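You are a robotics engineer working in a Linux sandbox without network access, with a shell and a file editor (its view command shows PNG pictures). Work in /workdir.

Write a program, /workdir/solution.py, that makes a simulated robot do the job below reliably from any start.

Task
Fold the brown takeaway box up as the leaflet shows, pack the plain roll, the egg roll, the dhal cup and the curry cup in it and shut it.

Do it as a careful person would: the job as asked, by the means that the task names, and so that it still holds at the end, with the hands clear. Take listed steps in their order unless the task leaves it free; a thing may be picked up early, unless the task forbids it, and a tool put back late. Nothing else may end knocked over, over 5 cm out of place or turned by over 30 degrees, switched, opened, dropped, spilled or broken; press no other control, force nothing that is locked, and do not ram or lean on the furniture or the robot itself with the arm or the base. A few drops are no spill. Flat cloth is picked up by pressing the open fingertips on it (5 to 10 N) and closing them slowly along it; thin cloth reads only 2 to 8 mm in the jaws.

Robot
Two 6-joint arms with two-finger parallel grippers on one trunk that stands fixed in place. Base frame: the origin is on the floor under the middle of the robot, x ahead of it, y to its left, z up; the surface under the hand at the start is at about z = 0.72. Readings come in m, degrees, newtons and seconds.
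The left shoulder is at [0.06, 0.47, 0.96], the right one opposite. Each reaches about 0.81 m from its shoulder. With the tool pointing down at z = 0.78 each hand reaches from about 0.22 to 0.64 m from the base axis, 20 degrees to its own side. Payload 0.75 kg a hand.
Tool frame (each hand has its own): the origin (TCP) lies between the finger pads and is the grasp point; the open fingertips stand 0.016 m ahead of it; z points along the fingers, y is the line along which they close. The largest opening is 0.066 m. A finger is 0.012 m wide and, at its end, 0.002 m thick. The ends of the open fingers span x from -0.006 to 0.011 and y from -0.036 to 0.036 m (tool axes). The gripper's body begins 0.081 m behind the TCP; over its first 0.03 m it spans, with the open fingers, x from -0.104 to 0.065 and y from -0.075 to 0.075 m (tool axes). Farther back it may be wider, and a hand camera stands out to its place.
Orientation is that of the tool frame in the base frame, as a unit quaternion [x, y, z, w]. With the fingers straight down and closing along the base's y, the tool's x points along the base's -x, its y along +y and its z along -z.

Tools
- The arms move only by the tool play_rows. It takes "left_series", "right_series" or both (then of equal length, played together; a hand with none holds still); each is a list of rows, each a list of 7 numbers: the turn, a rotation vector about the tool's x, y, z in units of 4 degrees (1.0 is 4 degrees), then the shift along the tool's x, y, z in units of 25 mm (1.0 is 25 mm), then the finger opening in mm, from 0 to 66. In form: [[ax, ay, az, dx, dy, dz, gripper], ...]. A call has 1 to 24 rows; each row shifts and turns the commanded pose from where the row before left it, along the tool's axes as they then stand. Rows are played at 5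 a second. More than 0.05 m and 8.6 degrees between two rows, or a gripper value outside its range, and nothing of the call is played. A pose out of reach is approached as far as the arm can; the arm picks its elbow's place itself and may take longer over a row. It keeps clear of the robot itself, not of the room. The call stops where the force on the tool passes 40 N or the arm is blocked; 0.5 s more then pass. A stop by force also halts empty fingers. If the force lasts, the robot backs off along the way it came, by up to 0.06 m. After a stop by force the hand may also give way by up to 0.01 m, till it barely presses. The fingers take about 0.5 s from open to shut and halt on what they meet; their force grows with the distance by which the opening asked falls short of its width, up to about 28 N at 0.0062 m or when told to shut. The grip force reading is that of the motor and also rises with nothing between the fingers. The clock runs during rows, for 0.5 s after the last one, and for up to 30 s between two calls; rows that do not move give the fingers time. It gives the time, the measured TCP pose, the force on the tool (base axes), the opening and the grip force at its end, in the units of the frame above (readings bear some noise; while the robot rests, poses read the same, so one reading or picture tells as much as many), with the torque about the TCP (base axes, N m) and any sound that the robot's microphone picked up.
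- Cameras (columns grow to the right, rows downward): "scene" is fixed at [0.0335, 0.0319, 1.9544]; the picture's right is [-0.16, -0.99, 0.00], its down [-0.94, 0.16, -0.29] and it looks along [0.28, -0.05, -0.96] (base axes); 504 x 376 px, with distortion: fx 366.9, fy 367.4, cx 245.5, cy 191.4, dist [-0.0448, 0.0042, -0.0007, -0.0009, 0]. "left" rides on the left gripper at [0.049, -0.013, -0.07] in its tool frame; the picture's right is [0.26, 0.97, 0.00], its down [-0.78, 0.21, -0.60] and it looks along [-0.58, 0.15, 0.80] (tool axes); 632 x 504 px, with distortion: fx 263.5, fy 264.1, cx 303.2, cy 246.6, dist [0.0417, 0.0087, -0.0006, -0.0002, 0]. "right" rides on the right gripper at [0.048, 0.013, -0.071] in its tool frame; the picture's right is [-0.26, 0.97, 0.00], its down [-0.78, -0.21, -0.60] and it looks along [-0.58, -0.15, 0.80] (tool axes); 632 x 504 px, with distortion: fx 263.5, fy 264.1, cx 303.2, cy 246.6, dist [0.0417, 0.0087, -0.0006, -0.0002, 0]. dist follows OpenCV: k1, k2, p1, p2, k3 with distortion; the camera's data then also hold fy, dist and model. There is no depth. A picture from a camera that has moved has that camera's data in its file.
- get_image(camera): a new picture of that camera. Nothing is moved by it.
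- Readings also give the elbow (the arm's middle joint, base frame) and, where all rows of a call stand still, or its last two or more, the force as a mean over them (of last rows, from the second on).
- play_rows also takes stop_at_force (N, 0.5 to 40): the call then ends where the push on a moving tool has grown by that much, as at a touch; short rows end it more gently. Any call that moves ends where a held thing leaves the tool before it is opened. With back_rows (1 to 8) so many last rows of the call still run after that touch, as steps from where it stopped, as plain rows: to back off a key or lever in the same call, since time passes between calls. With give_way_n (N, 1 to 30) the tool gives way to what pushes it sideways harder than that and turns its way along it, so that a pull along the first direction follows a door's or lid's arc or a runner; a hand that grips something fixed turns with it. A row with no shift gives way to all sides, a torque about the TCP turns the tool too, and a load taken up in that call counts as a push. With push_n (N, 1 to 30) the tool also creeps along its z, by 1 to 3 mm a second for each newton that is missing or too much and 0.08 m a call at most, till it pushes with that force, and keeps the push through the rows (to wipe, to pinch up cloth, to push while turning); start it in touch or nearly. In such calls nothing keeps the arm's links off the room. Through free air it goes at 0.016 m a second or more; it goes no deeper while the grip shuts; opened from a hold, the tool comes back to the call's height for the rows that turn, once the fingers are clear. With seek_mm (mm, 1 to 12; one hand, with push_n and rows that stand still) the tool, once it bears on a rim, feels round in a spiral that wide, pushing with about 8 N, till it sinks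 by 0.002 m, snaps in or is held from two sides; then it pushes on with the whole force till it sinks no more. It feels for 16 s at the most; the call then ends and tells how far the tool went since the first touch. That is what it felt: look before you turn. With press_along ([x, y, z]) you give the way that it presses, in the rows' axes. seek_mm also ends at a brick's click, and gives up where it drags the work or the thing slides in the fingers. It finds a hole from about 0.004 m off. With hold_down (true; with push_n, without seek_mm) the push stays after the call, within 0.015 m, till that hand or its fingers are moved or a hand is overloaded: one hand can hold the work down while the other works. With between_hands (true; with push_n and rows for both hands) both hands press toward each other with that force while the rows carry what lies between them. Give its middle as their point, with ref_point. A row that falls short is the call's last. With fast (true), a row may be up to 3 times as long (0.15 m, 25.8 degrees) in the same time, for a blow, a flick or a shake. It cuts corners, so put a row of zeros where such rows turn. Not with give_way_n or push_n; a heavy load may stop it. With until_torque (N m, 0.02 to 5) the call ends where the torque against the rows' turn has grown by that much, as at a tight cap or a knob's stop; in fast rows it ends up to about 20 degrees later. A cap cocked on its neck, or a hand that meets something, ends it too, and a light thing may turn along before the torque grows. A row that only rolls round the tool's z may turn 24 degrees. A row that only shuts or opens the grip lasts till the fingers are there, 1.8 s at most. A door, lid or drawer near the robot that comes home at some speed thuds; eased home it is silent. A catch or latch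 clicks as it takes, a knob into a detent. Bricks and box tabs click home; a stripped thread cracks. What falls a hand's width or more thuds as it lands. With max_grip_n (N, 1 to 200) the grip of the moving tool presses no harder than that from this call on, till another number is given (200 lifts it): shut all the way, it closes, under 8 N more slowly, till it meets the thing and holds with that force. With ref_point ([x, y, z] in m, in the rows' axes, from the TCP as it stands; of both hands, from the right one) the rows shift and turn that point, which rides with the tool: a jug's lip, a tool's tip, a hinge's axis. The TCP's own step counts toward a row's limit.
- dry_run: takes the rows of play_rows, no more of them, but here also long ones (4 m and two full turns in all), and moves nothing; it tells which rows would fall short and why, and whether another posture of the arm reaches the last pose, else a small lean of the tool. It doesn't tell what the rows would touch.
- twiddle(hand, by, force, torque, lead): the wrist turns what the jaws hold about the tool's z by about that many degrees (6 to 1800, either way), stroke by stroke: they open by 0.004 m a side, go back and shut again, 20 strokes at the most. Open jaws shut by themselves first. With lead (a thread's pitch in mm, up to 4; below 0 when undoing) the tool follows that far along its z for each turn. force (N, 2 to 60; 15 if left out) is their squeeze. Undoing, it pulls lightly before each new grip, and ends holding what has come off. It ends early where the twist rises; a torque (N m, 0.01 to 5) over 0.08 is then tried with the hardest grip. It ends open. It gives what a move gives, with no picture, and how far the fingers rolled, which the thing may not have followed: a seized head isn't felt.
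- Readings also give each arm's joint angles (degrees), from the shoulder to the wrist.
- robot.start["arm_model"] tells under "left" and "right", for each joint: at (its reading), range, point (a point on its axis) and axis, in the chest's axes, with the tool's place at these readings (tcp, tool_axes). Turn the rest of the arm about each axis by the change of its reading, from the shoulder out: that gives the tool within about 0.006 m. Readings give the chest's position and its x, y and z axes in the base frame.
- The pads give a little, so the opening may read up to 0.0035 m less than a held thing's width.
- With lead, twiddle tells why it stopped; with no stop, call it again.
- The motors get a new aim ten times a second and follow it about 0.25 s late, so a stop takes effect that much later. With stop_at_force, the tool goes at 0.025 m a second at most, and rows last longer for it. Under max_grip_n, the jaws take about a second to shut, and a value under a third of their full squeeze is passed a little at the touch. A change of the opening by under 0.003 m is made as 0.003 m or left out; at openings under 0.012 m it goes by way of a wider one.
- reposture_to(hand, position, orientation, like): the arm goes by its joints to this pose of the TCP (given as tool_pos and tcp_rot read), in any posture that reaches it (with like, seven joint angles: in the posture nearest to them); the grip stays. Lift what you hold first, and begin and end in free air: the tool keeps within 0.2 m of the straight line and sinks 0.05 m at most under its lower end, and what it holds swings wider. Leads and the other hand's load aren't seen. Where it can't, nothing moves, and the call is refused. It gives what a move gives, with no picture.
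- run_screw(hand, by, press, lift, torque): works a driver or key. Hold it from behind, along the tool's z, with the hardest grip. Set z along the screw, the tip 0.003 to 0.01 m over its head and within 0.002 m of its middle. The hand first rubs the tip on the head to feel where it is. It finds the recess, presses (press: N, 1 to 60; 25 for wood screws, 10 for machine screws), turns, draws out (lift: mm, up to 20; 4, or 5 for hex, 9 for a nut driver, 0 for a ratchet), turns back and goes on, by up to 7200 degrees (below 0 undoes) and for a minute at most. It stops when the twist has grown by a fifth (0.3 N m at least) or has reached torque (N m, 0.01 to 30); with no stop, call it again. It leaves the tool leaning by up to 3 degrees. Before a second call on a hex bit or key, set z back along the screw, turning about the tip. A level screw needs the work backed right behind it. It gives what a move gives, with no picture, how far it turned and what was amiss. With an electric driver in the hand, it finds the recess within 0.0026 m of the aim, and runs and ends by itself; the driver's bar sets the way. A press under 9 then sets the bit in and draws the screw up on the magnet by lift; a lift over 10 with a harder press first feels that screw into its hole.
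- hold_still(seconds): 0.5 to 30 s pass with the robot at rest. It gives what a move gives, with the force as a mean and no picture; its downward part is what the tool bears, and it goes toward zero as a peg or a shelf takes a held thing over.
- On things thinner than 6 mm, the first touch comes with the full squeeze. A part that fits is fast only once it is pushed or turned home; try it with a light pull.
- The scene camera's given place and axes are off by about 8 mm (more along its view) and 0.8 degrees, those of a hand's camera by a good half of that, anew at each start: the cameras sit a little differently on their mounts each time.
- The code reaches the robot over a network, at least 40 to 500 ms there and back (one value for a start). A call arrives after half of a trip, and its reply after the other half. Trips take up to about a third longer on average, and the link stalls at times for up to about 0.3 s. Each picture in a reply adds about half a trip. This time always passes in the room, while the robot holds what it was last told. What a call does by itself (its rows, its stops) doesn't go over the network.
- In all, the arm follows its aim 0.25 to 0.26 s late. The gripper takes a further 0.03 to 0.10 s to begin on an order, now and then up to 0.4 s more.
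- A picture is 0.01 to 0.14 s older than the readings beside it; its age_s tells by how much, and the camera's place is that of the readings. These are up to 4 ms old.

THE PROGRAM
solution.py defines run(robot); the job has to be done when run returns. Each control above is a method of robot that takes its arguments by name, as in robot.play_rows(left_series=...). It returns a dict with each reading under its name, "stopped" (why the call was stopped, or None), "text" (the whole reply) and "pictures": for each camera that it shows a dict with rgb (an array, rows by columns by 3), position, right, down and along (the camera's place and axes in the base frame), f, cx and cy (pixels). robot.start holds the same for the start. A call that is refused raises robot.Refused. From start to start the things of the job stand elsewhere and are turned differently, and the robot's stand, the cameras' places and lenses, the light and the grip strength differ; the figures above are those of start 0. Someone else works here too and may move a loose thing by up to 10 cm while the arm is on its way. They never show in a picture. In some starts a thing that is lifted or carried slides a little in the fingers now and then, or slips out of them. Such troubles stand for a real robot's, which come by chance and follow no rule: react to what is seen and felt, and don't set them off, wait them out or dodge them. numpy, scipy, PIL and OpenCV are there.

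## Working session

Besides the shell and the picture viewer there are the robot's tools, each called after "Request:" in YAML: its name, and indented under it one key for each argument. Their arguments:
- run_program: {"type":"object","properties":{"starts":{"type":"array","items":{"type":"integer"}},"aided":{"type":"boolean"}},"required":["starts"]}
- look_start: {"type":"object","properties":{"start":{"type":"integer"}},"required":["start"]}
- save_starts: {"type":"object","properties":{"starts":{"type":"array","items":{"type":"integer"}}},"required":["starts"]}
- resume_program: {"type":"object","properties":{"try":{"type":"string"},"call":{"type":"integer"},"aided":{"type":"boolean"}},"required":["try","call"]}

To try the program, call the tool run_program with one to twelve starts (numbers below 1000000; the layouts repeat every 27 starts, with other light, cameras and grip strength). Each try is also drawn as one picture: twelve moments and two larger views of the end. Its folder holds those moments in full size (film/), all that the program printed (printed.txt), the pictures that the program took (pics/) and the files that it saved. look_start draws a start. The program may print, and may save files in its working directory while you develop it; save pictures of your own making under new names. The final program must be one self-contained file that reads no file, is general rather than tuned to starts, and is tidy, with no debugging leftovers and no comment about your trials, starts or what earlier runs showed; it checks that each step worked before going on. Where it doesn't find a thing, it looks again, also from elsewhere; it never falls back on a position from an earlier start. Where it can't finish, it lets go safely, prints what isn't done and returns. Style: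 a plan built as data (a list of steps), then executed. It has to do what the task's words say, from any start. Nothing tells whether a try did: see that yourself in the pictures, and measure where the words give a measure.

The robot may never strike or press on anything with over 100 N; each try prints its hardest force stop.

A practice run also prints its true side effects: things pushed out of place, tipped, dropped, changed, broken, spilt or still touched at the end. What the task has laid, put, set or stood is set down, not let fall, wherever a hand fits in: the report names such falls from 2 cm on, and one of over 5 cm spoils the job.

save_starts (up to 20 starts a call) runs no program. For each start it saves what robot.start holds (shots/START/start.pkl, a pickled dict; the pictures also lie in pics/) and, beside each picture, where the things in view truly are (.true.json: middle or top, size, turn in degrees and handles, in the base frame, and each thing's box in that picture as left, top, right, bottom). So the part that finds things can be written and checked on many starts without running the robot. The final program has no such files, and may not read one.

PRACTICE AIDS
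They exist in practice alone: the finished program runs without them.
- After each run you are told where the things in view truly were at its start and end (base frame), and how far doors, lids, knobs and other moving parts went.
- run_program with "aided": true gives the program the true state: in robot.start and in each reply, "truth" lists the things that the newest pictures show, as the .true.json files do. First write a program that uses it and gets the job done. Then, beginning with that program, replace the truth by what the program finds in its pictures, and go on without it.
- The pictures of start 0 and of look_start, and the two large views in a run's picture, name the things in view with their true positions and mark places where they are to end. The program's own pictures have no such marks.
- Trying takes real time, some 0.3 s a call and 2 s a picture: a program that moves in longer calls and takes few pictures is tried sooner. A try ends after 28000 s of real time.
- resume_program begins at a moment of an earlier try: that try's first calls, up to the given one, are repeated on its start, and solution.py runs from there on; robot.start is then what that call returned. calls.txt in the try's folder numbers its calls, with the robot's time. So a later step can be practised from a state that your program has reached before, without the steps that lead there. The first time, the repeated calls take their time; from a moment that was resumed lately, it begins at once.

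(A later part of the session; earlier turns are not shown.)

```bash
cd /workdir; cat src/g_folds.py
```

```text
# ---------------------------------------------------------------- folding with one hand

# One finger holds the blank down beside a crease while the other draws the flap toward it.
HAND = "left"
SPLAY = 0.087  # the fingers' inner faces part by this much for each length toward the palm
KEPT, LOST = 0.62, 9.0  # a crease that was held at an angle comes to rest at KEPT * (angle - LOST)
PRESS = 26.0
DOUBLE_WALL = (WALL, 0.0067, 0.05)  # widths of the front wall, the wall top and the inner wall
FLAPS = {"right side": (WALL, 0.0), "left side": (WALL, 0.0), "right lid wing": (0.045, 0.015),
         "left lid wing": (0.045, -0.015), "lid flap": (0.0444, 0.0), "wall top": (0.0567, 0.0)}


def hinge(rig, name):
    """A crease's frame: x out over the flat flap, y along the crease, z up from the panel that bears it."""
    point, axis = crease(name)
    bearer = panel_frames(rig.belief.angles())[PANELS[name][0]]
    return rig.belief.box() @ bearer @ frame(np.c_[np.cross(UP, axis), -axis, UP], point)


def finger(side, opening):
    """A fingertip in the tool's frame."""
    return TIP + Y_AXIS * side * opening / 2


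class Straddle:
    """The hand astride a crease. Places are those of the inner fingertip, leans are inward."""

    def __init__(self, rig, G, side=None, slant=0.0):
        self.rig, self.G, self.side, self.slant = rig, G, side or 1, slant
        if side is None:
            self.side = max((1, -1), key=self.merit)

    def merit(self, side):
        self.side = side
        q, room = self.rig.posture(HAND, [self.pose(0, 0, 0.08, OPEN)] + [self.pose(lean, 0, 0, OPEN) for lean in range(0, 66, 5)])
        return -1 if q is None else min(room, 25) + 3 - 2 * abs(q[5] - self.rig.aim[HAND][5]) / np.pi

    def pose(self, lean, x, height, opening):
        axes = turn(-Y_AXIS, lean) @ turn(UP, self.slant) @ tool_axes(-UP, self.side * X_AXIS)
        return self.G @ tip_at(axes, (x, 0, CARD / 2 + height), finger(-self.side, opening))

    def land(self, lean, x, opening):
        rig = self.rig
        down = [self.pose(lean, x, height, opening) for height in (0.018, 0.012, 0.009, 0.005, 0.002, 0.0005, 0, 0, 0)]
        rig.play(HAND, line(rig.aimed(HAND), down[0], 0.014) + down[1:3], opening)
        rig.trim(HAND)
        rig.play(HAND, down[3:], opening, np.outer([0, 0, 0, 0.4, 1, 1], -PRESS * UP), finger(-self.side, 0.052))
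        rig.belief.feel(HAND, rig.joints(HAND), finger(-self.side, rig.width(HAND)), TABLE + CARD)

    def work(self, stations, asked=None, press=PRESS, pull=0.0, **options):
        """Goes through (lean, place, opening) with the inner fingertip pressed down and pulled inward."""
        poses = [self.pose(lean, x, 0, opening) for lean, x, opening in stations]
        openings = [opening for _, _, opening in stations]
        self.rig.play(HAND, poses, openings if asked is None else asked, np.multiply.outer(press, -UP) - pull * self.G[:3, 0],
                      finger(-self.side, min(openings[-1], 0.052)), **options)

    def leave(self, lean, x, opening, height=0.06):
        T = self.pose(lean, x, 0.002, opening)
        self.rig.play(HAND, [T] + line(T, self.pose(0, x, height, opening), 0.014), opening)


def stroke(hand, name, span, lean, dwell=0, squeeze=13):
    """Lifts a flat flap by its edge, held between the crease and the outer finger."""
    rig = hand.rig
    opening = min(OPEN, span + 0.013)
    inside = 0.35 * (opening - span)
    slant = hand.slant
    hand.slant *= 1.4
    hand.land(-2, -inside, opening); DBG(hand, name, 'press')
    if slant:
        hand.slant = slant * 0.9
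        hand.work([(-2, -inside, opening)] * 3); DBG(hand, name, 'swung')
    hand.work([(-2.5, -inside, span + inside)] * 5, span - 0.01, pull=3, max_grip_n=squeeze); DBG(hand, name, 'closed')
    held = rig.width(HAND)
    x = span - held
    leans = np.linspace(0, lean, int(lean / 4.5) + 2)
    leans = np.r_[leans, [lean] * 4]
    hand.work([(t, x, held) for t in leans], span - 0.013, np.interp(leans, [15, 40], [28, 22]), pull=7); DBG(hand, name, lean)
    if dwell:
        rig.wait(dwell)
    back = max(0.0, 0.6 * lean - 10)
    leans = np.linspace(lean, back, int((lean - back) / 7) + 2)[1:]
    hand.work([(t, x, held) for t in leans] + [(back, x, OPEN)] * 2, [span - 0.013] * len(leans) + [OPEN] * 2, 24, pull=7); DBG(hand, name, 'back')
    hand.leave(back, x - 0.002, OPEN)


def flap_angle(rig, name):
    angles = rig.belief.angles()
    return angles[name] + (angles["inner wall"] if name == "wall top" else 0)


def section(widths, angles, offset=0.0):
    """Points (out, up) along panels that hang one on another, that far under their middle; up counts from the blank's top."""
    points, start = [], np.array([0.0, -CARD / 2])
    for width, a in zip(widths, np.radians(np.cumsum(angles))):
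        way = np.array([np.cos(a), np.sin(a)])
        points += [start + way * s + offset * np.array([way[1], -way[0]]) for s in np.linspace(0, width, 30)]
        start = start + way * width
    return np.array(points)


def underside(name, angle):
    if name == "wall top":
        return section(DOUBLE_WALL[1:], [angle / 2] * 2, CARD / 2)
    return section([FLAPS[name][0]], [angle], CARD / 2)


def jaw_opening(points, lean, inside):
    """The opening at which the outer finger meets these points, the inner one standing that far inside the crease."""
    t, points = np.radians(lean), points + (inside, 0)
    across, up = points @ (np.cos(t), np.sin(t)), points @ (-np.sin(t), np.cos(t))
    return float(np.max((across - SPLAY * up)[up >= min(0, up.max())]))


def draw(rig, name, angle, side, dwell):
    """Draws a raised flap over toward the inner finger and holds it there a while."""
    width, shift = FLAPS[name]
    hand = Straddle(rig, hinge(rig, name) @ frame(p=Y_AXIS * shift), side)
    start = flap_angle(rig, name)
    free = OPEN - 0.004 - underside(name, start)[-1, 0]
    inside, lean = (min(free, 0.85 * width), 42) if angle > 130 else (0.005, angle - 88)
    opening = min(OPEN, jaw_opening(underside(name, start), 0, inside) + 0.009)
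    hand.land(0, -inside, opening); DBG(hand, name, 'press')
    angles = np.linspace(start, angle, 14)
    leans = np.interp(angles, [max(start, 60), 125 if angle > 130 else angle], [0, lean])
    stations = [(t, -inside, max(jaw_opening(underside(name, a), t, inside), CARD)) for a, t in zip(angles, leans)]
    stations += stations[-1:] * 2
    press = np.interp(np.r_[angles, angle, angle], [100, 150], [PRESS, 29]) if angle > 130 else np.interp(np.r_[angles, angle, angle], [70, 110], [PRESS, 14])
    hand.work(stations, [max(g - 0.002, 0) for _, _, g in stations], press, max_grip_n=22); DBG(hand, name, angle)
    rig.wait(dwell); DBG(hand, name, 'held')
    back = [(t, -inside, jaw_opening(underside(name, a), t, inside) + 0.004)
            for a, t in zip(np.linspace(angle, KEPT * (angle - LOST) - 8, 8), np.linspace(lean, 0, 8))]
    back = [(t, x, min(max(g, 0.008), OPEN)) for t, x, g in back]
    hand.work(back, press=np.linspace(18, 8, 8)); DBG(hand, name, 'back')
    hand.leave(*back[-1], 0.075)


# An ear stands upright beside its side: x along the ear as it lies in line, y inward, z up.
def corner(rig, name):
    x = HALF_WIDTH * (1 if name.startswith("right") else -1)
    y = 0.0782 * (1 if "back" in name else -1)
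    return rig.belief.box(), np.array([x, y, CARD / 2]), np.sign(y) * Y_AXIS, -np.sign(x) * X_AXIS


def ear_stations(rig, name, angle, side):
    """Poses and openings that draw an ear round to the angle."""
    box, origin, along, inward = corner(rig, name)
    start = rig.belief.angles()[name]

    def ear(a):
        a = np.radians(a)
        return along * np.cos(a) + inward * np.sin(a), along * np.sin(a) - inward * np.cos(a)

    way, outer = ear(angle)
    far = np.interp(angle, [130, 150], [0.042, 0.049])
    pin = origin + far * way - 0.002 * outer
    poses, openings = [], []
    for a in np.linspace(start, angle, 12):
        way, outer = ear(a)
        reach = origin + np.interp(a, [start, angle], [0.028, far]) * way + 0.002 * outer - pin
        across = unit(reach)
        slant = np.arccos(np.clip(across @ outer, -1, 1))
        openings.append(np.linalg.norm(reach) + max(0.005 * np.tan(slant), 0.019 * np.tan(slant) - 0.004) - 0.001)
        poses.append(lambda opening, height=0.0, across=across: box @ tip_at(
            turn(np.cross(across, UP), 2.5) @ tool_axes(-UP, side * across), pin + UP * height, finger(-side, opening)))
    return poses, np.minimum(openings, OPEN)


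def draw_ear(rig, name, angle, dwell):
    def merit(side):
        poses, openings = ear_stations(rig, name, angle, side)
        q, room = rig.posture(HAND, [poses[0](OPEN, 0.08)] + [pose(g) for pose, g in zip(poses, openings)])
        last, (box, origin, _, _) = poses[-1](0), corner(rig, name)
        slim = last[:3, 0] @ (last[:3, 3] - apply(box, origin)) < 0
        return -1 if q is None else min(room, 25) + 3 + 30 * slim

    side = max((1, -1), key=merit)
    rig.travel(HAND, ear_stations(rig, name, angle, side)[0][0](OPEN, 0.075), OPEN, 0.085)
    LOOK(rig)
    poses, openings = ear_stations(rig, name, angle, side)
    rig.play(HAND, [poses[0](OPEN, height) for height in (0.06, 0.045, 0.03, 0.018, 0.01, 0.005, 0.002)], OPEN)
    path = [poses[0](OPEN)] * 2 + [pose(g) for pose, g in zip(poses, openings)]
    rig.play(HAND, path + path[-1:], np.r_[OPEN, OPEN, openings[:-1], 0, 0], -16 * UP, finger(-side, 0.02), max_grip_n=12)
    say(rig, HAND, name)
    rig.wait(dwell); say(rig, HAND, 'held')
    back = [(poses[k], min(openings[k] + 0.008, OPEN)) for k in range(10, 4, -1)]
    rig.play(HAND, [pose(g) for pose, g in back], [g for _, g in back], np.outer(np.linspace(12, 4, 6), -UP))
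    pose, g = back[-1]
    rig.play(HAND, [pose(g, height) for height in (0.003, 0.012, 0.03, 0.055, 0.08)], g)
    LOOK(rig)


def tilt_box(rig, degrees=76.0, pitch=15.0):
    """Takes the box by a back ear and tips it forward, so that the table bends the front wall's crease."""
    name = "left back ear"

    def grasp(height):
        ear = rig.belief.box() @ panel_frames(rig.belief.angles())[name]
        along = turn(ear[:3, 2], pitch) @ ear[:3, 0]
        axes = tool_axes(along, ear[:3, 2])
        axes = axes if axes[:, 0] @ ear[:3, 1] < 0 else axes @ turn(UP, 180)
        return frame(p=-along * height) @ tip_at(axes, apply(ear, (-0.1015, 0.0782 + 0.038, 0)))

    print('along', grasp(0)[:3, 2], 'x', grasp(0)[:3, 0])
    rig.travel(HAND, grasp(0.075), 0.03, 0.085)
    LOOK(rig)
    rig.play(HAND, line(rig.aimed(HAND), grasp(0.055), 0.01) + [grasp(height) for height in (0.04, 0.025, 0.015)], 0.03)
    rig.trim(HAND)
    rig.play(HAND, [grasp(0.005)] + [grasp(0.0)] * 5, [0.03] * 2 + [0] * 4, max_grip_n=200); say(rig, HAND, 'grasped')
    box, start = rig.belief.box(), grasp(0.0)
    pivot, axis = apply(box, (0, -HALF_DEPTH, -CARD / 2)), box[:3, 0]

    def tipped(a):
        return about(pivot, axis, a) @ start

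    for part in np.array_split(np.arange(0, degrees + 1, 4), 5):
        rig.play(HAND, [tipped(a) for a in part], 0); say(rig, HAND, part[-1])
    rig.wait(10); say(rig, HAND, 'held')
    back = np.arange(part[-1], -1, -4)
    rig.play(HAND, [tipped(a) for a in back] + [start] * 3, [0] * len(back) + [0.03] * 3); say(rig, HAND, 'back')
    rig.play(HAND, [grasp(height) for height in (0.01, 0.025, 0.045, 0.065, 0.085)], 0.03)
    LOOK(rig)


class Chain:
    """The hand at the front wall, the wall top and the inner wall. Points are (out, up) from the wall's crease."""

    def __init__(self, rig, shift=0.0):
        self.rig, self.G = rig, hinge(rig, "front wall") @ frame(p=Y_AXIS * shift)

    def angles(self):
        return np.array([self.rig.belief.angles()[name] for name in ("front wall", "wall top", "inner wall")])

    @staticmethod
    def point(angles, back, outward=0.0):
        """The point that far from the free edge and that far outward of the card's middle."""
        turns = np.radians(np.cumsum(angles))
        lengths = np.clip(sum(DOUBLE_WALL) - back - np.r_[0, np.cumsum(DOUBLE_WALL)[:2]], 0, DOUBLE_WALL)
        a = turns[np.flatnonzero(lengths)[-1]]
        return np.array([lengths @ np.cos(turns) + outward * np.sin(a), lengths @ np.sin(turns) - outward * np.cos(a)])

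    def pose(self, lean, point, which, opening):
        """The inner (1), the outer (-1) or both (0) fingertips at a point."""
        axes = turn(-Y_AXIS, lean) @ tool_axes(-UP, -X_AXIS)
        return self.G @ tip_at(axes, (point[0], 0, point[1]), finger(which, opening))

    def work(self, stations, asked=None, force=(0, 0), **options):
        force = np.broadcast_to(force, (len(stations), 2)) @ self.G[:3, [0, 2]].T
        self.rig.play(HAND, [self.pose(*station) for station in stations],
                      [station[3] for station in stations] if asked is None else asked, force, **options)


def back_off(lean, point, length):
    return point + length * np.array([-np.sin(np.radians(lean)), np.cos(np.radians(lean))])


def pointing(way, elevation):
    """Tool axes that point along a level way and this steeply down, with the camera underneath."""
    return tool_axes(way * np.cos(np.radians(elevation)) - UP * np.sin(np.radians(elevation)), np.cross(UP, way))


def roll_over(rig):
    """The right hand sweeps the front panels up and over the ears; the left pins the floor, then squeezes them home."""
    depth, line_x = 0.019, -0.055

    def sweeper(angles, outward=0.005, axes=None):
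        hand = Chain(rig, line_x)
        u, z = hand.point(angles, depth, outward)
        return tip_at(chosen if axes is None else axes, apply(hand.G, (u, 0, z)))

    start = Chain(rig).angles()
    ways = [turn(UP, slant) @ rig.belief.box()[:3, 1] for slant in (0, -15, 15, -30, 30)]
    chosen = rig.choose("right", [pointing(way, elevation) for elevation in (45, 50, 40, 55, 35) for way in ways],
                        lambda axes: [sweeper(start, 0.02, axes) @ frame(p=-UP * 0.06)] + [sweeper(angles, 0.005, axes) for angles in (start, (90, 0, 0), (90, 50, 0), (90, 90, 25))])
    print('chosen', chosen[:, 2])
    ready = sweeper(start, 0.02)
    view = tip_at(pointing(unit(chosen[:, 2] * (1, 1, 0)), 70), ready[:3, 3] + UP * 0.09 - rig.belief.box()[:3, 1] * 0.06)
    pin = Chain(rig, line_x)
    rig.travel(HAND, pin.pose(20, (-0.09, 0.08), 0, 0), 0, 0.1)
    LOOK(rig)
    rig.travel("right", view, 0, 0.15)
    peek(rig, "right")
    rig.go("right", raised(ready, 0.04) @ frame(p=-UP * 0.05))
    rig.trim("right")
    peek(rig, "right")
    pin = Chain(rig, line_x)
    pin.work([(20, (-0.09, CARD / 2 + height), 0, 0) for height in (0.06, 0.04, 0.025, 0.012, 0.006, 0.002, 0, 0, 0)],
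             force=np.outer([0] * 6 + [0.4, 1, 1], (0, -PRESS))); CH(pin, 'pinned')
    ready = sweeper(start, 0.02)
    rig.go("right", ready @ frame(p=-UP * 0.04))
    rig.go("right", ready, step=0.012)
    rig.trim("right"); CR(pin, 'ready')

    def sweep(path, normal, along=0.0):
        a = np.radians(np.sum(path, axis=1))
        force = (np.c_[-np.sin(a), np.cos(a)] * np.c_[normal * np.ones(len(a))] + np.c_[np.cos(a), np.sin(a)] * along) @ pin.G[:3, [0, 2]].T
        rig.play("right", [sweeper(angles) for angles in path], 0, force); CR(pin, str(path[-1]))

    sweep(np.linspace(start, (90, 0, 0), 12), 4)
    sweep(np.linspace((90, 0, 0), (90, 45, 0), 8), 8)
    sweep(np.linspace((90, 50, 0), (90, 90, 6), 9), 6, 2)
    pin.work([(20, (-0.09, height), 0, 0) for height in (0.002, 0.004, 0.02, 0.045, 0.07)]); CH(pin, 'unpinned'); CR(pin, 'holding')
    hand = Chain(rig, 0.03)

    def spot(slope):
        top = np.interp(slope, [0, 90], [64, 80])
        return hand.point((90, top, 90 + slope - top), 0.026, CARD / 2)

    rig.go(HAND, hand.pose(42, spot(8) + (-0.012, 0.03), 1, 0.03), 0.03)
    hand.work([(42, spot(8) + (0, height), 1, 0.03) for height in (0.02, 0.012)])
    rig.trim(HAND)
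    hand.work([(42, spot(8) + (0, height), 1, 0.03) for height in (0.006, 0.002, 0, 0, 0)],
              force=np.outer([0, 0, 0.5, 1, 1], (-1, -6))); CH(hand, 'taken')
    rig.go("right", raised(rig.aimed("right"), 0.015) @ frame(p=-UP * 0.02), step=0.008)
    rig.go("right", raised(rig.aimed("right"), 0.06) @ frame(p=-UP * 0.13)); CR(hand, 'right away')
    hand.work([(t, spot(10), 1, 0.056) for t in np.linspace(42, -4, 10)], force=(-1.5, -9)); CH(hand, 'righted')
    stations = [(np.interp(slope, [30, 60], [-4, 0]), spot(slope), 1, -spot(slope)[0] + np.interp(slope, [14, 22, 35], [0.026, 0.018, 0]))
                for slope in (14, 18, 22, 26, 30, 35, 40, 47, 54, 62, 70, 78, 85)]
    hand.work(stations[:6], force=(0, -10), max_grip_n=20); CH(hand, 'down')
    hand.work(stations[6:], force=(0, -10)); CH(hand, 'in')
    deep = [(0, (-0.0033, height), 0, 0.008) for height in (0.024, 0.019, 0.014, 0.01, 0.01)]
    hand.work(deep, force=(0, -10)); CH(hand, 'deep')
    hand.work(deep[-1:] * 5, 0, force=(0, -10), max_grip_n=200); CH(hand, 'squeezed')
    hand.work([(*deep[-1][:3], 0.03)] * 3); CH(hand, 'open')
    hand.work([(0, (-0.0033, height), 0, 0.04) for height in (0.02, 0.04, 0.06, 0.08, 0.1)])
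    LOOK(rig)
```

```bash
cd /workdir; cat src/a_base.py src/b_kin.py src/c_blank.py src/d_track.py
```

```text
import re

import cv2
import numpy as np
from scipy.spatial.transform import Rotation

HANDS = ("left", "right")
UP = np.array([0.0, 0.0, 1.0])


# ---------------------------------------------------------------- frames

def unit(v):
    v = np.asarray(v, float)
    return v / np.linalg.norm(v, axis=-1, keepdims=True)


def rotation(vector):
    return cv2.Rodrigues(np.asarray(vector, float))[0]


def turn(axis, degrees):
    return rotation(unit(axis) * np.radians(degrees))


def turn_vector(R):
    return Rotation.from_matrix(R).as_rotvec()


def frame(R=None, p=(0, 0, 0)):
    T = np.eye(4)
    if R is not None:
        T[:3, :3] = R
    T[:3, 3] = p
    return T


def inverse(T):
    return frame(T[:3, :3].T, -T[:3, :3].T @ T[:3, 3])


def apply(T, points):
    return np.asarray(points, float) @ T[:3, :3].T + T[:3, 3]


def about(point, axis, degrees):
    """The motion that turns about a line."""
    R = turn(axis, degrees)
    return frame(R, np.asarray(point, float) - R @ np.asarray(point, float))


def nudge(six):
    """A small motion from a shift and a rotation vector."""
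    return frame(rotation(six[3:6]), six[:3])


def gap(A, B):
    """Shift and rotation vector from frame A to frame B, in A's axes."""
    D = inverse(A) @ B
    return np.r_[D[:3, 3], turn_vector(D[:3, :3])]


def on_table(x, y, yaw, z=0.0):
    return frame(turn(UP, yaw), (x, y, z))


def yaw_of(T):
    return float(np.degrees(np.arctan2(T[1, 0], T[0, 0])))


# ---------------------------------------------------------------- pictures

class Picture:
    def __init__(self, data):
        self.rgb = np.asarray(data["rgb"])[:, :, :3].astype(np.float32)
        self.height, self.width = self.rgb.shape[:2]
        self.f = np.array([data["f"], data.get("fy", data["f"])], float)
        self.centre = np.array([data["cx"], data["cy"]], float)
        self.dist = np.asarray(data.get("dist", np.zeros(5)), float)
        u, _, vt = np.linalg.svd(np.c_[data["right"], data["down"], data["along"]])
        self.pose = frame(u @ vt, data["position"])
        soft = cv2.GaussianBlur(self.rgb, (0, 0), 0.8)
        self.grey = soft.mean(axis=2)
        self.warmth = (soft[..., 0] - soft[..., 2]) / (soft[..., 0] + soft[..., 2] + 40)

    def project(self, points):
        """Pixels of points that are given in the camera's frame."""
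        depth = np.maximum(points[..., 2], 1e-3)
        x, y = np.clip(points[..., 0] / depth, -3, 3), np.clip(points[..., 1] / depth, -3, 3)
        k1, k2, p1, p2 = self.dist[:4]
        r2 = x * x + y * y
        s = 1 + k1 * r2 + k2 * r2 * r2
        return np.stack([x * s + 2 * p1 * x * y + p2 * (r2 + 2 * x * x),
                         y * s + p1 * (r2 + 2 * y * y) + 2 * p2 * x * y], -1) * self.f + self.centre

    def rays(self, pixels):
        """Directions, in the camera's frame, in which pixels look."""
        K = np.array([[self.f[0], 0, self.centre[0]], [0, self.f[1], self.centre[1]], [0, 0, 1]])
        flat = cv2.undistortPoints(np.asarray(pixels, float).reshape(-1, 1, 2), K, self.dist)[:, 0]
        return np.c_[flat, np.ones(len(flat))]

    def inside(self, pixels, margin=2):
        return ((pixels[..., 0] > margin) & (pixels[..., 0] < self.width - 1 - margin)
                & (pixels[..., 1] > margin) & (pixels[..., 1] < self.height - 1 - margin))


def sample(image, pixels):
    pixels = np.asarray(pixels, np.float32)
    flat = pixels.reshape(-1, pixels.shape[-2], 2)
    values = cv2.remap(image, flat[..., 0], flat[..., 1], cv2.INTER_LINEAR, borderMode=cv2.BORDER_REPLICATE)
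    return values.reshape(pixels.shape[:-1] + image.shape[2:])


def peak(scores, steps):
    """Place and height of the highest score of each row, between the samples."""
    rows = np.arange(len(scores))
    k = np.clip(scores.argmax(axis=1), 1, scores.shape[1] - 2)
    a, b, c = scores[rows, k - 1], scores[rows, k], scores[rows, k + 1]
    shift = np.clip(0.5 * (a - c) / np.minimum(a - 2 * b + c, -1e-9), -1, 1)
    return steps[k] + shift * (steps[1] - steps[0]), b


# ---------------------------------------------------------------- the arms' geometry

SHOULDERS = {"left": np.array([0.06, 0.47, 0.96]), "right": np.array([0.06, -0.47, 0.96])}
UPPER_ARM, FOREARM, HAND_LENGTH = np.array([0.06, 0.0, 0.3]), 0.3, 0.2
JOINT_RANGES = np.radians([[-175, 175], [-104, 70], [2, 178], [-175, 175], [10, 126], [-175, 175]])  # the wrist stays bent
HAND_TO_TOOL = np.array([[0.0, 0, 1], [0, 1, 0], [-1, 0, 0]])
X_AXIS, Y_AXIS = np.eye(3)[:2]


def joints_of(reading, hand):
    """The six joint angles in radians, counted alike for both arms."""
    q = np.radians(np.delete(reading[hand + "_joint angles"], 2))
    return q * ([-1, 1, 1, -1, 1, -1] if hand == "left" else 1)


def links(hand, q):
    """The tool's frame, and a point and the direction of each joint's axis."""
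    steps = [(SHOULDERS[hand], UP, q[0]), (np.zeros(3), Y_AXIS, q[1]), (UPPER_ARM, Y_AXIS, q[2] - np.pi / 2),
             (FOREARM * X_AXIS, X_AXIS, q[3]), (np.zeros(3), Y_AXIS, q[4]), (np.zeros(3), X_AXIS, q[5])]
    R, p, points, axes = np.eye(3), np.zeros(3), [], []
    for offset, axis, angle in steps:
        p = p + R @ offset
        points.append(p)
        axes.append(R @ axis)
        R = R @ rotation(axis * angle)
    return frame(R @ HAND_TO_TOOL, p + R[:, 0] * HAND_LENGTH), np.array(points), np.array(axes)


def jacobian(hand, q):
    T, points, axes = links(hand, q)
    return np.vstack([np.cross(axes, T[:3, 3] - points).T, axes.T])


def solve_joints(hand, T, near):
    """The joint angles for a tool frame that lie nearest to those given, or None beyond the reach."""
    wrist = T[:3, 3] - HAND_LENGTH * T[:3, 2] - SHOULDERS[hand]
    out, upper = np.hypot(wrist[0], wrist[1]), np.linalg.norm(UPPER_ARM)
    span = np.hypot(out, wrist[2])
    if not 0.05 < span < upper + FOREARM - 1e-4:
        return None
    at_shoulder = np.arccos((upper ** 2 + span ** 2 - FOREARM ** 2) / (2 * upper * span))
    at_elbow = np.arccos((upper ** 2 + FOREARM ** 2 - span ** 2) / (2 * upper * FOREARM))
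    lean = np.arctan2(UPPER_ARM[0], UPPER_ARM[2])
    swing = np.arctan2(wrist[1], wrist[0])
    shoulder = np.pi / 2 - np.arctan2(wrist[2], out) - at_shoulder - lean
    elbow = np.pi - at_elbow + lean
    W = (rotation(UP * swing) @ rotation(Y_AXIS * (shoulder + elbow - np.pi / 2))).T @ T[:3, :3] @ HAND_TO_TOOL.T
    q = np.array([swing, shoulder, elbow, np.arctan2(W[1, 0], -W[2, 0]),
                  np.arccos(np.clip(W[0, 0], -1, 1)), np.arctan2(W[0, 1], W[0, 2])])
    return near + (q - near + np.pi) % (2 * np.pi) - np.pi


def joint_room(q):
    """Degrees left to the nearest joint limit."""
    if q is None:
        return -180.0
    return float(np.degrees(np.minimum(q - JOINT_RANGES[:, 0], JOINT_RANGES[:, 1] - q).min()))


def tool_axes(along, across):
    """The tool's axes from the direction of the fingers and, roughly, that of its y."""
    z = unit(along)
    y = unit(np.asarray(across, float) - z * (z @ across))
    return np.c_[np.cross(y, z), y, z]


# ---------------------------------------------------------------- the box

# The box's frame lies in the middle of its floor, halfway through the card: x toward the right side,
# y toward the lid, z up. Outlines are those of the flat blank, in mm, anticlockwise, each beginning
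# with its crease.
CARD = 0.003
HALF_WIDTH, HALF_DEPTH, WALL = 0.0965, 0.0815, 0.0533


def mirrored(outline):
    return [(-x, y) for x, y in outline[1::-1] + outline[:1:-1]]


SIDE = [(96.5, 81.5), (96.5, -81.5), (100, -78.2), (148, -78.2), (149.8, -78.2), (149.8, 78.2), (148, 78.2), (100, 78.2)]
FRONT_EAR = [(148, -78.2), (99.7, -78.2), (99.7, -137), (138, -137), (148, -119)]
BACK_EAR = [(99.7, 78.2), (148, 78.2), (148, 119), (138, 137), (99.7, 137)]
WING = [(92, 280), (92, 141), (106, 146), (116, 153.5), (124, 163), (131, 175), (137, 189), (137, 263)]
PANELS = {
    "floor": (None, [(-96.5, -81.5), (96.5, -81.5), (96.5, 81.5), (-96.5, 81.5)]),
    "right side": ("floor", SIDE),
    "left side": ("floor", mirrored(SIDE)),
    "right front ear": ("right side", FRONT_EAR),
    "left front ear": ("left side", mirrored(FRONT_EAR)),
    "right back ear": ("right side", BACK_EAR),
    "left back ear": ("left side", mirrored(BACK_EAR)),
    "front wall": ("floor", [(98, -81.5), (-98, -81.5), (-98, -134.8), (98, -134.8)]),
    "wall top": ("front wall", [(94, -134.8), (-94, -134.8), (-94, -141.5), (94, -141.5)]),
    "inner wall": ("wall top", [(94, -141.5), (-94, -141.5), (-92, -191.5), (-70, -191.5), (-69, -194), (-37, -194),
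                                (-36, -191.5), (36, -191.5), (37, -194), (69, -194), (70, -191.5), (92, -191.5)]),
    "back wall": ("floor", [(-98, 81.5), (98, 81.5), (98, 134.8), (-98, 134.8)]),
    "lid": ("back wall", [(-92, 134.8), (92, 134.8), (92, 287.6), (-92, 287.6)]),
    "right lid wing": ("lid", WING),
    "left lid wing": ("lid", mirrored(WING)),
    "lid flap": ("lid", [(-87, 287.6), (87, 287.6), (75, 332), (-75, 332)]),
}
OUTLINES = {name: np.c_[np.array(outline) / 1000, np.zeros(len(outline))] for name, (_, outline) in PANELS.items()}
CREASES = list(PANELS)[1:]
SLOTS = [np.array([(x0, -72.8, 0), (x1, -72.8, 0), (x1, -77.2, 0), (x0, -77.2, 0)]) / 1000
         for x0, x1 in ((34.7, 71.3), (-71.3, -34.7))]


def crease(name):
    """A point of a panel's crease and the axis about which it folds up, on the flat blank."""
    a, b = OUTLINES[name][:2]
    return (a + b) / 2, unit(b - a)


def panel_frames(angles):
    """For each panel, the motion from the flat blank to where it is at these fold angles."""
    frames = {"floor": np.eye(4)}
    for name in CREASES:
        frames[name] = frames[PANELS[name][0]] @ about(*crease(name), angles.get(name, 0.0))
    return frames


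# ---------------------------------------------------------------- the fingers in a hand's own picture

TIP = np.array([0.0038, 0.0, 0.016])  # middle of the fingertips' ends in the tool's frame
MOUNT_DOUBT = np.r_[0.003, 0.003, 0.0055, np.radians([0.3, 0.3, 0.3])]


def finger_edges(opening):
    """Points on the fingers' outline as their own camera sees it, and the outline's direction there."""
    points, ways = [], []
    for side in (-1, 1):
        corners = np.array([(-0.0168, 0.004, -0.03), (-0.0012, -0.0001, 0.016), (0.0088, -0.0001, 0.016),
                            (0.0088, 0.0014, 0.016), (0.0137, 0.0117, -0.008)])
        corners[:, 1] = side * (corners[:, 1] + opening / 2)
        for a, b, shares in ((0, 1, np.linspace(0.05, 0.95, 14)), (1, 2, np.linspace(0.2, 0.8, 6)),
                             (3, 4, np.linspace(0.1, 0.95, 10))):
            points += [corners[a] + (corners[b] - corners[a]) * share for share in shares]
            ways += [unit(corners[b] - corners[a]) * side] * len(shares)
    return np.array(points), np.array(ways)


def find_mount(picture, mount, opening):
    """The camera's true frame on the tool, from the open fingers, and the misfit in pixels."""
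    points, ways = finger_edges(opening)
    six = np.zeros(6)

    def pixels(six, points=points):
        return picture.project(apply(inverse(mount @ nudge(six)), points))

    for reach in (40, 25, 10, 4, 3):
        at = pixels(six)
        across = unit(pixels(six, points + ways * 1e-4) - at)[:, ::-1] * (1, -1)
        steps = np.arange(-reach, reach + 0.1, 0.5)
        shade = sample(np.minimum(picture.grey, 100) if reach > 5 else picture.grey,
                       at[:, None] + across[:, None] * steps[:, None])
        offset, strength = peak(np.gradient(shade, axis=1), steps)
        found = at + across * offset[:, None]
        for _ in range(3):
            miss = ((pixels(six) - found) * across).sum(axis=1)
            J = np.stack([((pixels(six + step) - pixels(six)) * across).sum(axis=1) / 1e-6
                          for step in np.eye(6) * 1e-6], axis=1)
            weight = (strength > 3) / (1 + (5 * miss / reach) ** 2) / (0.75 if reach < 5 else 12)
            six = six - np.linalg.solve(J.T @ (J * weight[:, None]) + np.diag(MOUNT_DOUBT ** -2),
                                        J.T @ (weight * miss) + six / MOUNT_DOUBT ** 2)
    return mount @ nudge(six), float(np.mean(np.minimum(np.abs(miss), 3)))


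# ---------------------------------------------------------------- the box in a picture

def edge_samples(spacing=0.005):
    """Points along the blank's free edges: panel, place, direction of the edge and the way out of the card."""
    names = list(PANELS)
    rows = []
    for index, name in enumerate(names):
        loops = [OUTLINES[name]] + (SLOTS if name == "floor" else [])
        for loop in loops:
            for a, b in zip(loop, np.roll(loop, -1, axis=0)):
                length = np.linalg.norm(b - a)
                if length < 0.008:
                    continue
                way = (b - a) / length
                count = int(round(length / spacing))
                for share in (np.arange(count) + 0.5) / count:
                    rows.append([index, *(a + (b - a) * share), *way, way[1], -way[0], 0.0])
    rows = np.array(rows)
    beyond = rows[:, 1:3] + rows[:, 7:9] * 0.004
    free = ~np.any([covers(name, beyond) for name in names], axis=0)
    return rows[free, 0].astype(int), rows[free, 1:4], rows[free, 4:7], rows[free, 7:10]


def covers(name, points):
    """Which points of the flat blank lie on this panel."""
    def within(loop):
        a, b = loop[:, None, :2], np.roll(loop, -1, axis=0)[:, None, :2]
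        spans = (a[..., 1] > points[:, 1]) != (b[..., 1] > points[:, 1])
        rise = np.where(b[..., 1] == a[..., 1], 1, b[..., 1] - a[..., 1])
        cross = a[..., 0] + (points[:, 1] - a[..., 1]) * (b[..., 0] - a[..., 0]) / rise
        return (spans & (points[:, 0] < cross)).sum(axis=0) % 2 == 1
    on = within(OUTLINES[name])
    return on & ~within(SLOTS[0]) & ~within(SLOTS[1]) if name == "floor" else on


def first_hit(frames, eye, rays):
    """For rays from the eye, in the box's frame: how many of their lengths away the card is, and which panel."""
    depth, which = np.full(len(rays), np.inf), np.full(len(rays), -1)
    for index, name in enumerate(PANELS):
        back = inverse(frames[name])
        origin, ways = apply(back, eye), rays @ back[:3, :3].T
        t = -origin[2] / np.where(np.abs(ways[:, 2]) < 1e-9, 1e-9, ways[:, 2])
        hit = (t > 0) & (t < depth) & covers(name, origin[:2] + ways[:, :2] * t[:, None])
        depth[hit], which[hit] = t[hit], index
    return depth, which


EDGE_PANEL, EDGE_POINT, EDGE_WAY, EDGE_OUT = edge_samples()
```

```bash
cd /workdir; cat src/e_world.py src/f_rig.py
```

```text
# ---------------------------------------------------------------- what is believed about the arms and the box

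TABLE = 0.72
OFFSETS = {"left": slice(0, 6), "right": slice(6, 12), "scene": slice(12, 18)}
BOX, FOLDS, UNKNOWNS = slice(18, 24), slice(24, 24 + len(CREASES)), 24 + len(CREASES)
HANGS_ON = np.zeros((len(PANELS), len(CREASES)))
for _k, _name in enumerate(CREASES):
    HANGS_ON[_k + 1] = HANGS_ON[list(PANELS).index(PANELS[_name][0])]
    HANGS_ON[_k + 1, _k] = 1


class Belief:
    """A Kalman filter over the joints' true offsets, the scene camera's, the box's place and its fold angles."""

    def __init__(self):
        self.x = np.zeros(UNKNOWNS)
        joints = np.radians([2.0, 1.0, 1.0, 3.5, 2.5, 3.0])
        self.P = np.diag(np.r_[joints, joints, 0.006, 0.006, 0.01, np.radians([0.7] * 3),
                               0.02, 0.02, 0.001, 0.002, 0.002, 0.1, [0.002] * len(CREASES)] ** 2)
        self.mounts = {}

    def box(self, x=None):
        six = (self.x if x is None else x)[BOX]
        return frame(rotation(UP * six[5]) @ rotation([six[3], six[4], 0]), six[:3] + UP * (TABLE + CARD / 2))

    def angles(self, x=None):
        return dict(zip(CREASES, np.degrees((self.x if x is None else x)[FOLDS])))

    def forget(self, index, value, doubt):
        self.P[index, :] = self.P[:, index] = 0
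        self.x[index], self.P[index, index] = value, doubt ** 2

    def place_box(self, T, shift=0.01, degrees=3.0):
        for k, value, doubt in ((0, T[0, 3], shift), (1, T[1, 3], shift), (5, np.radians(yaw_of(T)), np.radians(degrees))):
            self.forget(BOX.start + k, value, doubt)

    def unsettle(self, shift=0.005, degrees=2.0):
        for k, doubt in ((0, shift), (1, shift), (5, np.radians(degrees))):
            self.P[BOX.start + k, BOX.start + k] += doubt ** 2

    def expect(self, name, degrees, doubt=10.0):
        self.forget(FOLDS.start + CREASES.index(name), np.radians(degrees), np.radians(doubt))

    def tool(self, hand, q, x=None):
        return links(hand, q + (self.x if x is None else x)[OFFSETS[hand]])[0]

    def eye(self, camera, picture, q, x=None):
        x = self.x if x is None else x
        if camera == "scene":
            return picture.pose @ nudge(x[OFFSETS[camera]])
        return self.tool(camera, q, x) @ self.mounts[camera]

    def feel(self, hand, q, local, height, doubt=0.0008):
        """Takes in that a point of the tool rests at a known height."""
        def level(x):
            return apply(self.tool(hand, q, x), local)[2]

        J = np.array([(level(self.x + step) - level(self.x)) / 1e-6 for step in np.eye(UNKNOWNS) * 1e-6])
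        gain = self.P @ J / (J @ self.P @ J + doubt ** 2)
        self.x, self.P = self.x + gain * (height - level(self.x)), self.P - np.outer(gain, J @ self.P)

    def see_box(self, camera, picture, q=None, reaches=(30, 20, 10, 5, 3, 3), show=None):
        """Fits the box's outline to a picture. Returns the share of the outline that matches."""
        jitter = np.r_[[0.0007] * 3, [0.002] * 3] * (0.1 if camera == "scene" else 1)
        prior = np.zeros((UNKNOWNS + 6, UNKNOWNS + 6))
        prior[:UNKNOWNS, :UNKNOWNS] = np.linalg.inv(self.P)
        prior[UNKNOWNS:, UNKNOWNS:] = np.diag(jitter ** -2.0)
        x0 = np.r_[self.x, np.zeros(6)]
        x = x0.copy()
        rigid = np.r_[OFFSETS[camera], BOX, UNKNOWNS:UNKNOWNS + 6]
        dark = cv2.dilate((cv2.blur(picture.grey, (5, 5)) < 50).astype(np.uint8), np.ones((7, 7), np.uint8)).astype(np.float32)
        blurred = cv2.GaussianBlur(picture.warmth, (0, 0), 1.5)

        def view(x):
            return inverse(self.eye(camera, picture, q, x) @ nudge(x[UNKNOWNS:])) @ self.box(x)

        def posed(x):
            frames = panel_frames(self.angles(x))
            return frames, np.array([frames[name] for name in PANELS])[EDGE_PANEL]

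        for reach in reaches:
            V, (frames, F) = view(x), posed(x)
            eye = inverse(V)[:3, 3]
            way, out = (np.einsum("nij,nj->ni", F[:, :3, :3], v) for v in (EDGE_WAY, EDGE_OUT))
            middle = np.einsum("nij,nj->ni", F[:, :3, :3], EDGE_POINT) + F[:, :3, 3]
            aside = unit(np.cross(way, middle - eye))
            aside *= np.sign((aside * out).sum(axis=1))[:, None]
            flat = EDGE_POINT + UP * (np.sign((F[:, :3, 2] * aside).sum(axis=1)) * CARD / 2)[:, None]
            points = np.einsum("nij,nj->ni", F[:, :3, :3], flat) + F[:, :3, 3]
            at = picture.project(apply(V, points))
            across = unit(picture.project(apply(V, points + way * 1e-4)) - at + 1e-12)[:, ::-1] * (1, -1)
            across *= np.sign(((picture.project(apply(V, points + aside * 1e-4)) - at) * across).sum(axis=1))[:, None]
            distance = np.linalg.norm(points - eye, axis=1)
            use = (apply(V, points)[:, 2] > 0.03) & picture.inside(at, 4)
            use &= first_hit(frames, eye, points + aside * (distance * 0.006)[:, None] - eye)[1] < 0
            use &= (EDGE_PANEL != 0) | (reach < 6)
            steps = np.arange(-reach, reach + 0.1, 0.5)
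            line = at[:, None] + across[:, None] * steps[:, None]
            hidden = sample(dark, line) > 0.01
            score = -np.gradient(sample(blurred if reach > 6 else picture.warmth, line), axis=1)
            offset, strength = peak(score * ~hidden * picture.inside(line) * np.exp(-0.5 * (steps / reach) ** 2), steps)
            use &= ~hidden[:, len(steps) // 2]
            expected = int(use.sum())
            use &= strength > 0.004
            if use.sum() < 10:
                return 0.0
            found, across, flat, panel = (at + across * offset[:, None])[use], across[use], flat[use], EDGE_PANEL[use]
            for _ in range(3):
                V, (frames, F) = view(x), posed(x)
                points = np.einsum("nij,nj->ni", F[use, :3, :3], flat) + F[use, :3, 3]
                seen = apply(V, points)
                at = picture.project(seen)
                miss = ((at - found) * across).sum(axis=1)
                slope = np.stack([((picture.project(seen + step) - at) * across).sum(axis=1) / 1e-6
                                  for step in np.eye(3) * 1e-6], axis=1)
                J = np.zeros((len(miss), len(x)))
                for k in rigid:
                    J[:, k] = ((apply(view(x + 1e-6 * (np.arange(len(x)) == k)), points) - seen) * slope).sum(axis=1) / 1e-6
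                for k, name in enumerate(CREASES):
                    pivot, axis = crease(name)
                    swing = np.cross(frames[name][:3, :3] @ axis, points - apply(frames[name], pivot))
                    J[:, FOLDS.start + k] = (swing @ V[:3, :3].T * slope).sum(axis=1) * HANGS_ON[panel, k]
                scale = max(0.6, reach / 5)
                weight = 1 / (1 + (miss / scale) ** 2) / scale ** 2 / 4
                H = J.T @ (J * weight[:, None]) + prior
                x = x - np.linalg.solve(H, J.T @ (weight * miss) + prior @ (x - x0))
        if show:
            im = cv2.resize(picture.rgb[:, :, ::-1].astype(np.uint8), None, fx=2, fy=2, interpolation=cv2.INTER_CUBIC)
            for a, e in zip(at, miss):
                cv2.circle(im, tuple(np.round(a * 2 + .5).astype(int)), 2, (0, 200, 0) if abs(e) < 1 else (0, 0, 255), -1)
            cv2.imwrite(show, im)
        self.x, self.P = x[:UNKNOWNS], np.linalg.inv(H)[:UNKNOWNS, :UNKNOWNS]
        self.last_jitter = x[UNKNOWNS:]
        return float((np.abs(miss) < 1.2).sum() / expected)


# ---------------------------------------------------------------- moving and looking

FRICTION = np.radians([0.35, 0.75, 0.43, 0.18, 0.18, 0.34])  # how far each joint trails its command
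STIFFNESS = np.array([90.0, 300.0, 220.0, 30.0, 75.0, 15.0])  # N m per radian
OPEN = 0.066


class Trouble(Exception):
    """A step did not go as it should."""


class Stopped(Trouble):
    """The robot ended a move by itself."""


def line(A, B, step=0.03, degrees=7.0):
    """Frames from A (left out) to B."""
    six = gap(A, B)
    count = int(max(np.linalg.norm(six[:3]) / step, np.degrees(np.linalg.norm(six[3:])) / degrees)) + 1
    return [A @ nudge(six * (k + 1) / count) for k in range(count)]


def row_of(why):
    """The row in which a call was stopped."""
    found = re.search(r"row (\d+)", why)
    return int(found.group(1)) if found else 24


def tip_at(R, point, local=TIP):
    """The tool's frame with these axes that puts a point of the tool on the given one."""
    return frame(R, np.asarray(point, float) - R @ local)


def raised(T, height):
    return frame(p=UP * height) @ T


class Rig:
    """The robot, moved by where its tools truly are to be."""

    def __init__(self, robot):
        self.robot, self.reading, self.belief = robot, robot.start, Belief()
        self.opening = {hand: robot.start[hand + "_width"] for hand in HANDS}
        self.aim, self.sent, self.heading, self.sag = {}, {}, {}, {}
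        for hand in HANDS:
            self.take_stock(hand)

    def take_stock(self, hand):
        self.aim[hand], self.heading[hand], self.sag[hand] = self.joints(hand), np.zeros(6), np.radians([0, 0.4, -0.3, 0, 0, 0])
        self.sent[hand] = links(hand, self.joints(hand))[0]

    def joints(self, hand):
        return joints_of(self.reading, hand)

    def width(self, hand):
        return self.reading[hand + "_width"]

    def tool(self, hand):
        return self.belief.tool(hand, self.joints(hand))

    def aimed(self, hand):
        return self.belief.tool(hand, self.aim[hand])

    def solve(self, hand, poses, near=None):
        """Joint readings along these true poses, or None where one is out of reach."""
        offset = self.belief.x[OFFSETS[hand]]
        path = [self.aim[hand] if near is None else near]
        for T in poses:
            q = solve_joints(hand, T, path[-1] + offset)
            if q is None or joint_room(q - offset) < 1.5:
                return None
            path.append(q - offset)
        return path[1:]

    def play(self, hand, poses, opening=None, force=(0, 0, 0), at=TIP, **options):
        """Moves through true poses, one a row, bearing on the point `at` of the tool with the force."""
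        path = self.solve(hand, poses)
        if path is None:
            raise Trouble(f"the {hand} hand does not reach there")
        forces = np.broadcast_to(force, (len(poses), 3))
        wrenches = [np.r_[F, np.cross(T[:3, :3] @ at, F)] for T, F in zip(poses, forces)]
        self.follow(hand, path, opening, wrenches, **options)

    def follow(self, hand, path, opening=None, wrenches=None, carrying=False, **options):
        openings = np.broadcast_to(self.opening[hand] if opening is None else opening, len(path))
        stations, last, heading = [], self.aim[hand], self.heading[hand]
        for k, q in enumerate(path):
            heading, last = np.clip(heading + (q - last) / np.radians(0.1), -1, 1), q
            give = 0 if wrenches is None else jacobian(hand, q).T @ wrenches[k] / STIFFNESS
            stations.append((q, heading, links(hand, q - self.sag[hand] + FRICTION * heading + give)[0], openings[k]))
        slips = 0
        while stations:
            rows, owners, sent = [], [], self.sent[hand]
            for k, (_, _, target, width) in enumerate(stations):
                poses = line(sent, target, 0.048, 8.4)
                if rows and len(rows) + len(poses) > 24:
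                    break
                for T in poses:
                    six, sent = gap(sent, T), T
                    rows.append([*map(float, np.r_[np.degrees(six[3:]) / 4, six[:3] / 0.025, np.clip(width, 0, OPEN) * 1000])])
                    owners.append(k)
            self.reading = self.robot.play_rows(**{hand + "_series": rows}, **options)
            why = self.reading["stopped"] or "".join(re.findall(r"out of reach.*", self.reading["text"]))
            if why:
                self.take_stock(hand)
                slips += 1
                if carrying or slips > 4 or "left the tool" not in why:
                    self.opening[hand] = stations[owners[min(row_of(why), len(owners)) - 1]][3]
                    raise Stopped(f"the {hand} hand was stopped: {why}")
                stations = stations[owners[min(row_of(why), len(owners)) - 1]:]
            else:
                self.aim[hand], self.heading[hand], self.sent[hand], self.opening[hand] = stations[owners[-1]]
                stations = stations[owners[-1] + 1:]

    def trim(self, hand):
        """Learns from a move through free air how far the joints come to rest off their aim."""
        error = 0.75 * np.clip(self.joints(hand) - self.aim[hand], -0.02, 0.02)
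        self.aim[hand], self.sag[hand] = self.aim[hand] + error, self.sag[hand] + error

    def go(self, hand, T, opening=None, step=0.03, degrees=7.0, **options):
        self.play(hand, line(self.aimed(hand), T, step, degrees), opening, **options)

    def grip(self, hand, opening, rows=3, **options):
        self.play(hand, [self.aimed(hand)] * rows, opening, **options)

    def wait(self, seconds):
        self.reading = self.robot.hold_still(seconds=seconds)

    def swing(self, hand, q, opening=None):
        """Goes by the joints."""
        count = int(np.abs(q - self.aim[hand]).max() / np.radians(6.5)) + 1
        self.follow(hand, list(np.linspace(self.aim[hand], q, count + 1)[1:]), opening)

    def posture(self, hand, poses):
        """The joints at the first of these poses from which all are reached with most room, and that room."""
        best = (None, -1.0)
        for roll in (-2.0, 2.0):
            path = self.solve(hand, poses, np.array([0, 0, np.pi / 2, 0, np.pi / 2, roll]))
            if path is not None and np.abs(np.diff(path, axis=0)).max(initial=0) < 1.2:
                best = max(best, (path[0], min(map(joint_room, path))), key=lambda option: option[1])
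        return best

    def choose(self, hand, options, poses):
        """Of options in falling order of liking, the first whose poses leave the joints good room, else the roomiest."""
        best = (None, 0.0)
        for option in options:
            room = self.posture(hand, poses(option))[1]
            if room > 10:
                return option
            best = max(best, (option, room), key=lambda pair: pair[1])
        if best[0] is None:
            raise Trouble(f"the {hand} hand does not reach there")
        return best[0]

    def travel(self, hand, T, opening=None, clear=0.13, **options):
        """Goes up, over and down to a pose; the fingertips pass this high over the table."""
        def above(T):
            return raised(T, max(0.0, TABLE + clear - apply(T, TIP)[2]))

        q, _ = self.posture(hand, [above(T), T])
        if q is None:
            raise Trouble(f"the {hand} hand does not reach there")
        up = self.solve(hand, line(self.aimed(hand), above(self.aimed(hand))))
        start = up[-1] if up else self.aim[hand]
        count = int(np.abs(q - start).max() / np.radians(6.5)) + 1
        over = self.solve(hand, [above(self.belief.tool(hand, p)) for p in np.linspace(start, q, count + 1)[1:]], start)
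        over = over or list(np.linspace(start, q, count + 1)[1:])
        path = (up or []) + over + self.solve(hand, line(above(T), T), q)
        openings = np.full(len(path), self.opening[hand] if opening is None else opening)
        openings[:len(up or [])] = self.opening[hand]
        self.follow(hand, path, openings, **options)
        self.trim(hand)

    def picture(self, camera):
        return Picture(self.robot.get_image(camera=camera)["pictures"][camera])

    def look(self, camera):
        """Takes a picture and fits the box to it."""
        return self.belief.see_box(camera, self.picture(camera), None if camera == "scene" else self.joints(camera))

    def find_mounts(self):
        for hand in HANDS:
            picture = Picture(self.robot.start["pictures"][hand])
            nominal = inverse(links(hand, self.joints(hand))[0]) @ picture.pose
            self.belief.mounts[hand] = find_mount(picture, nominal, self.width(hand))[0]
```

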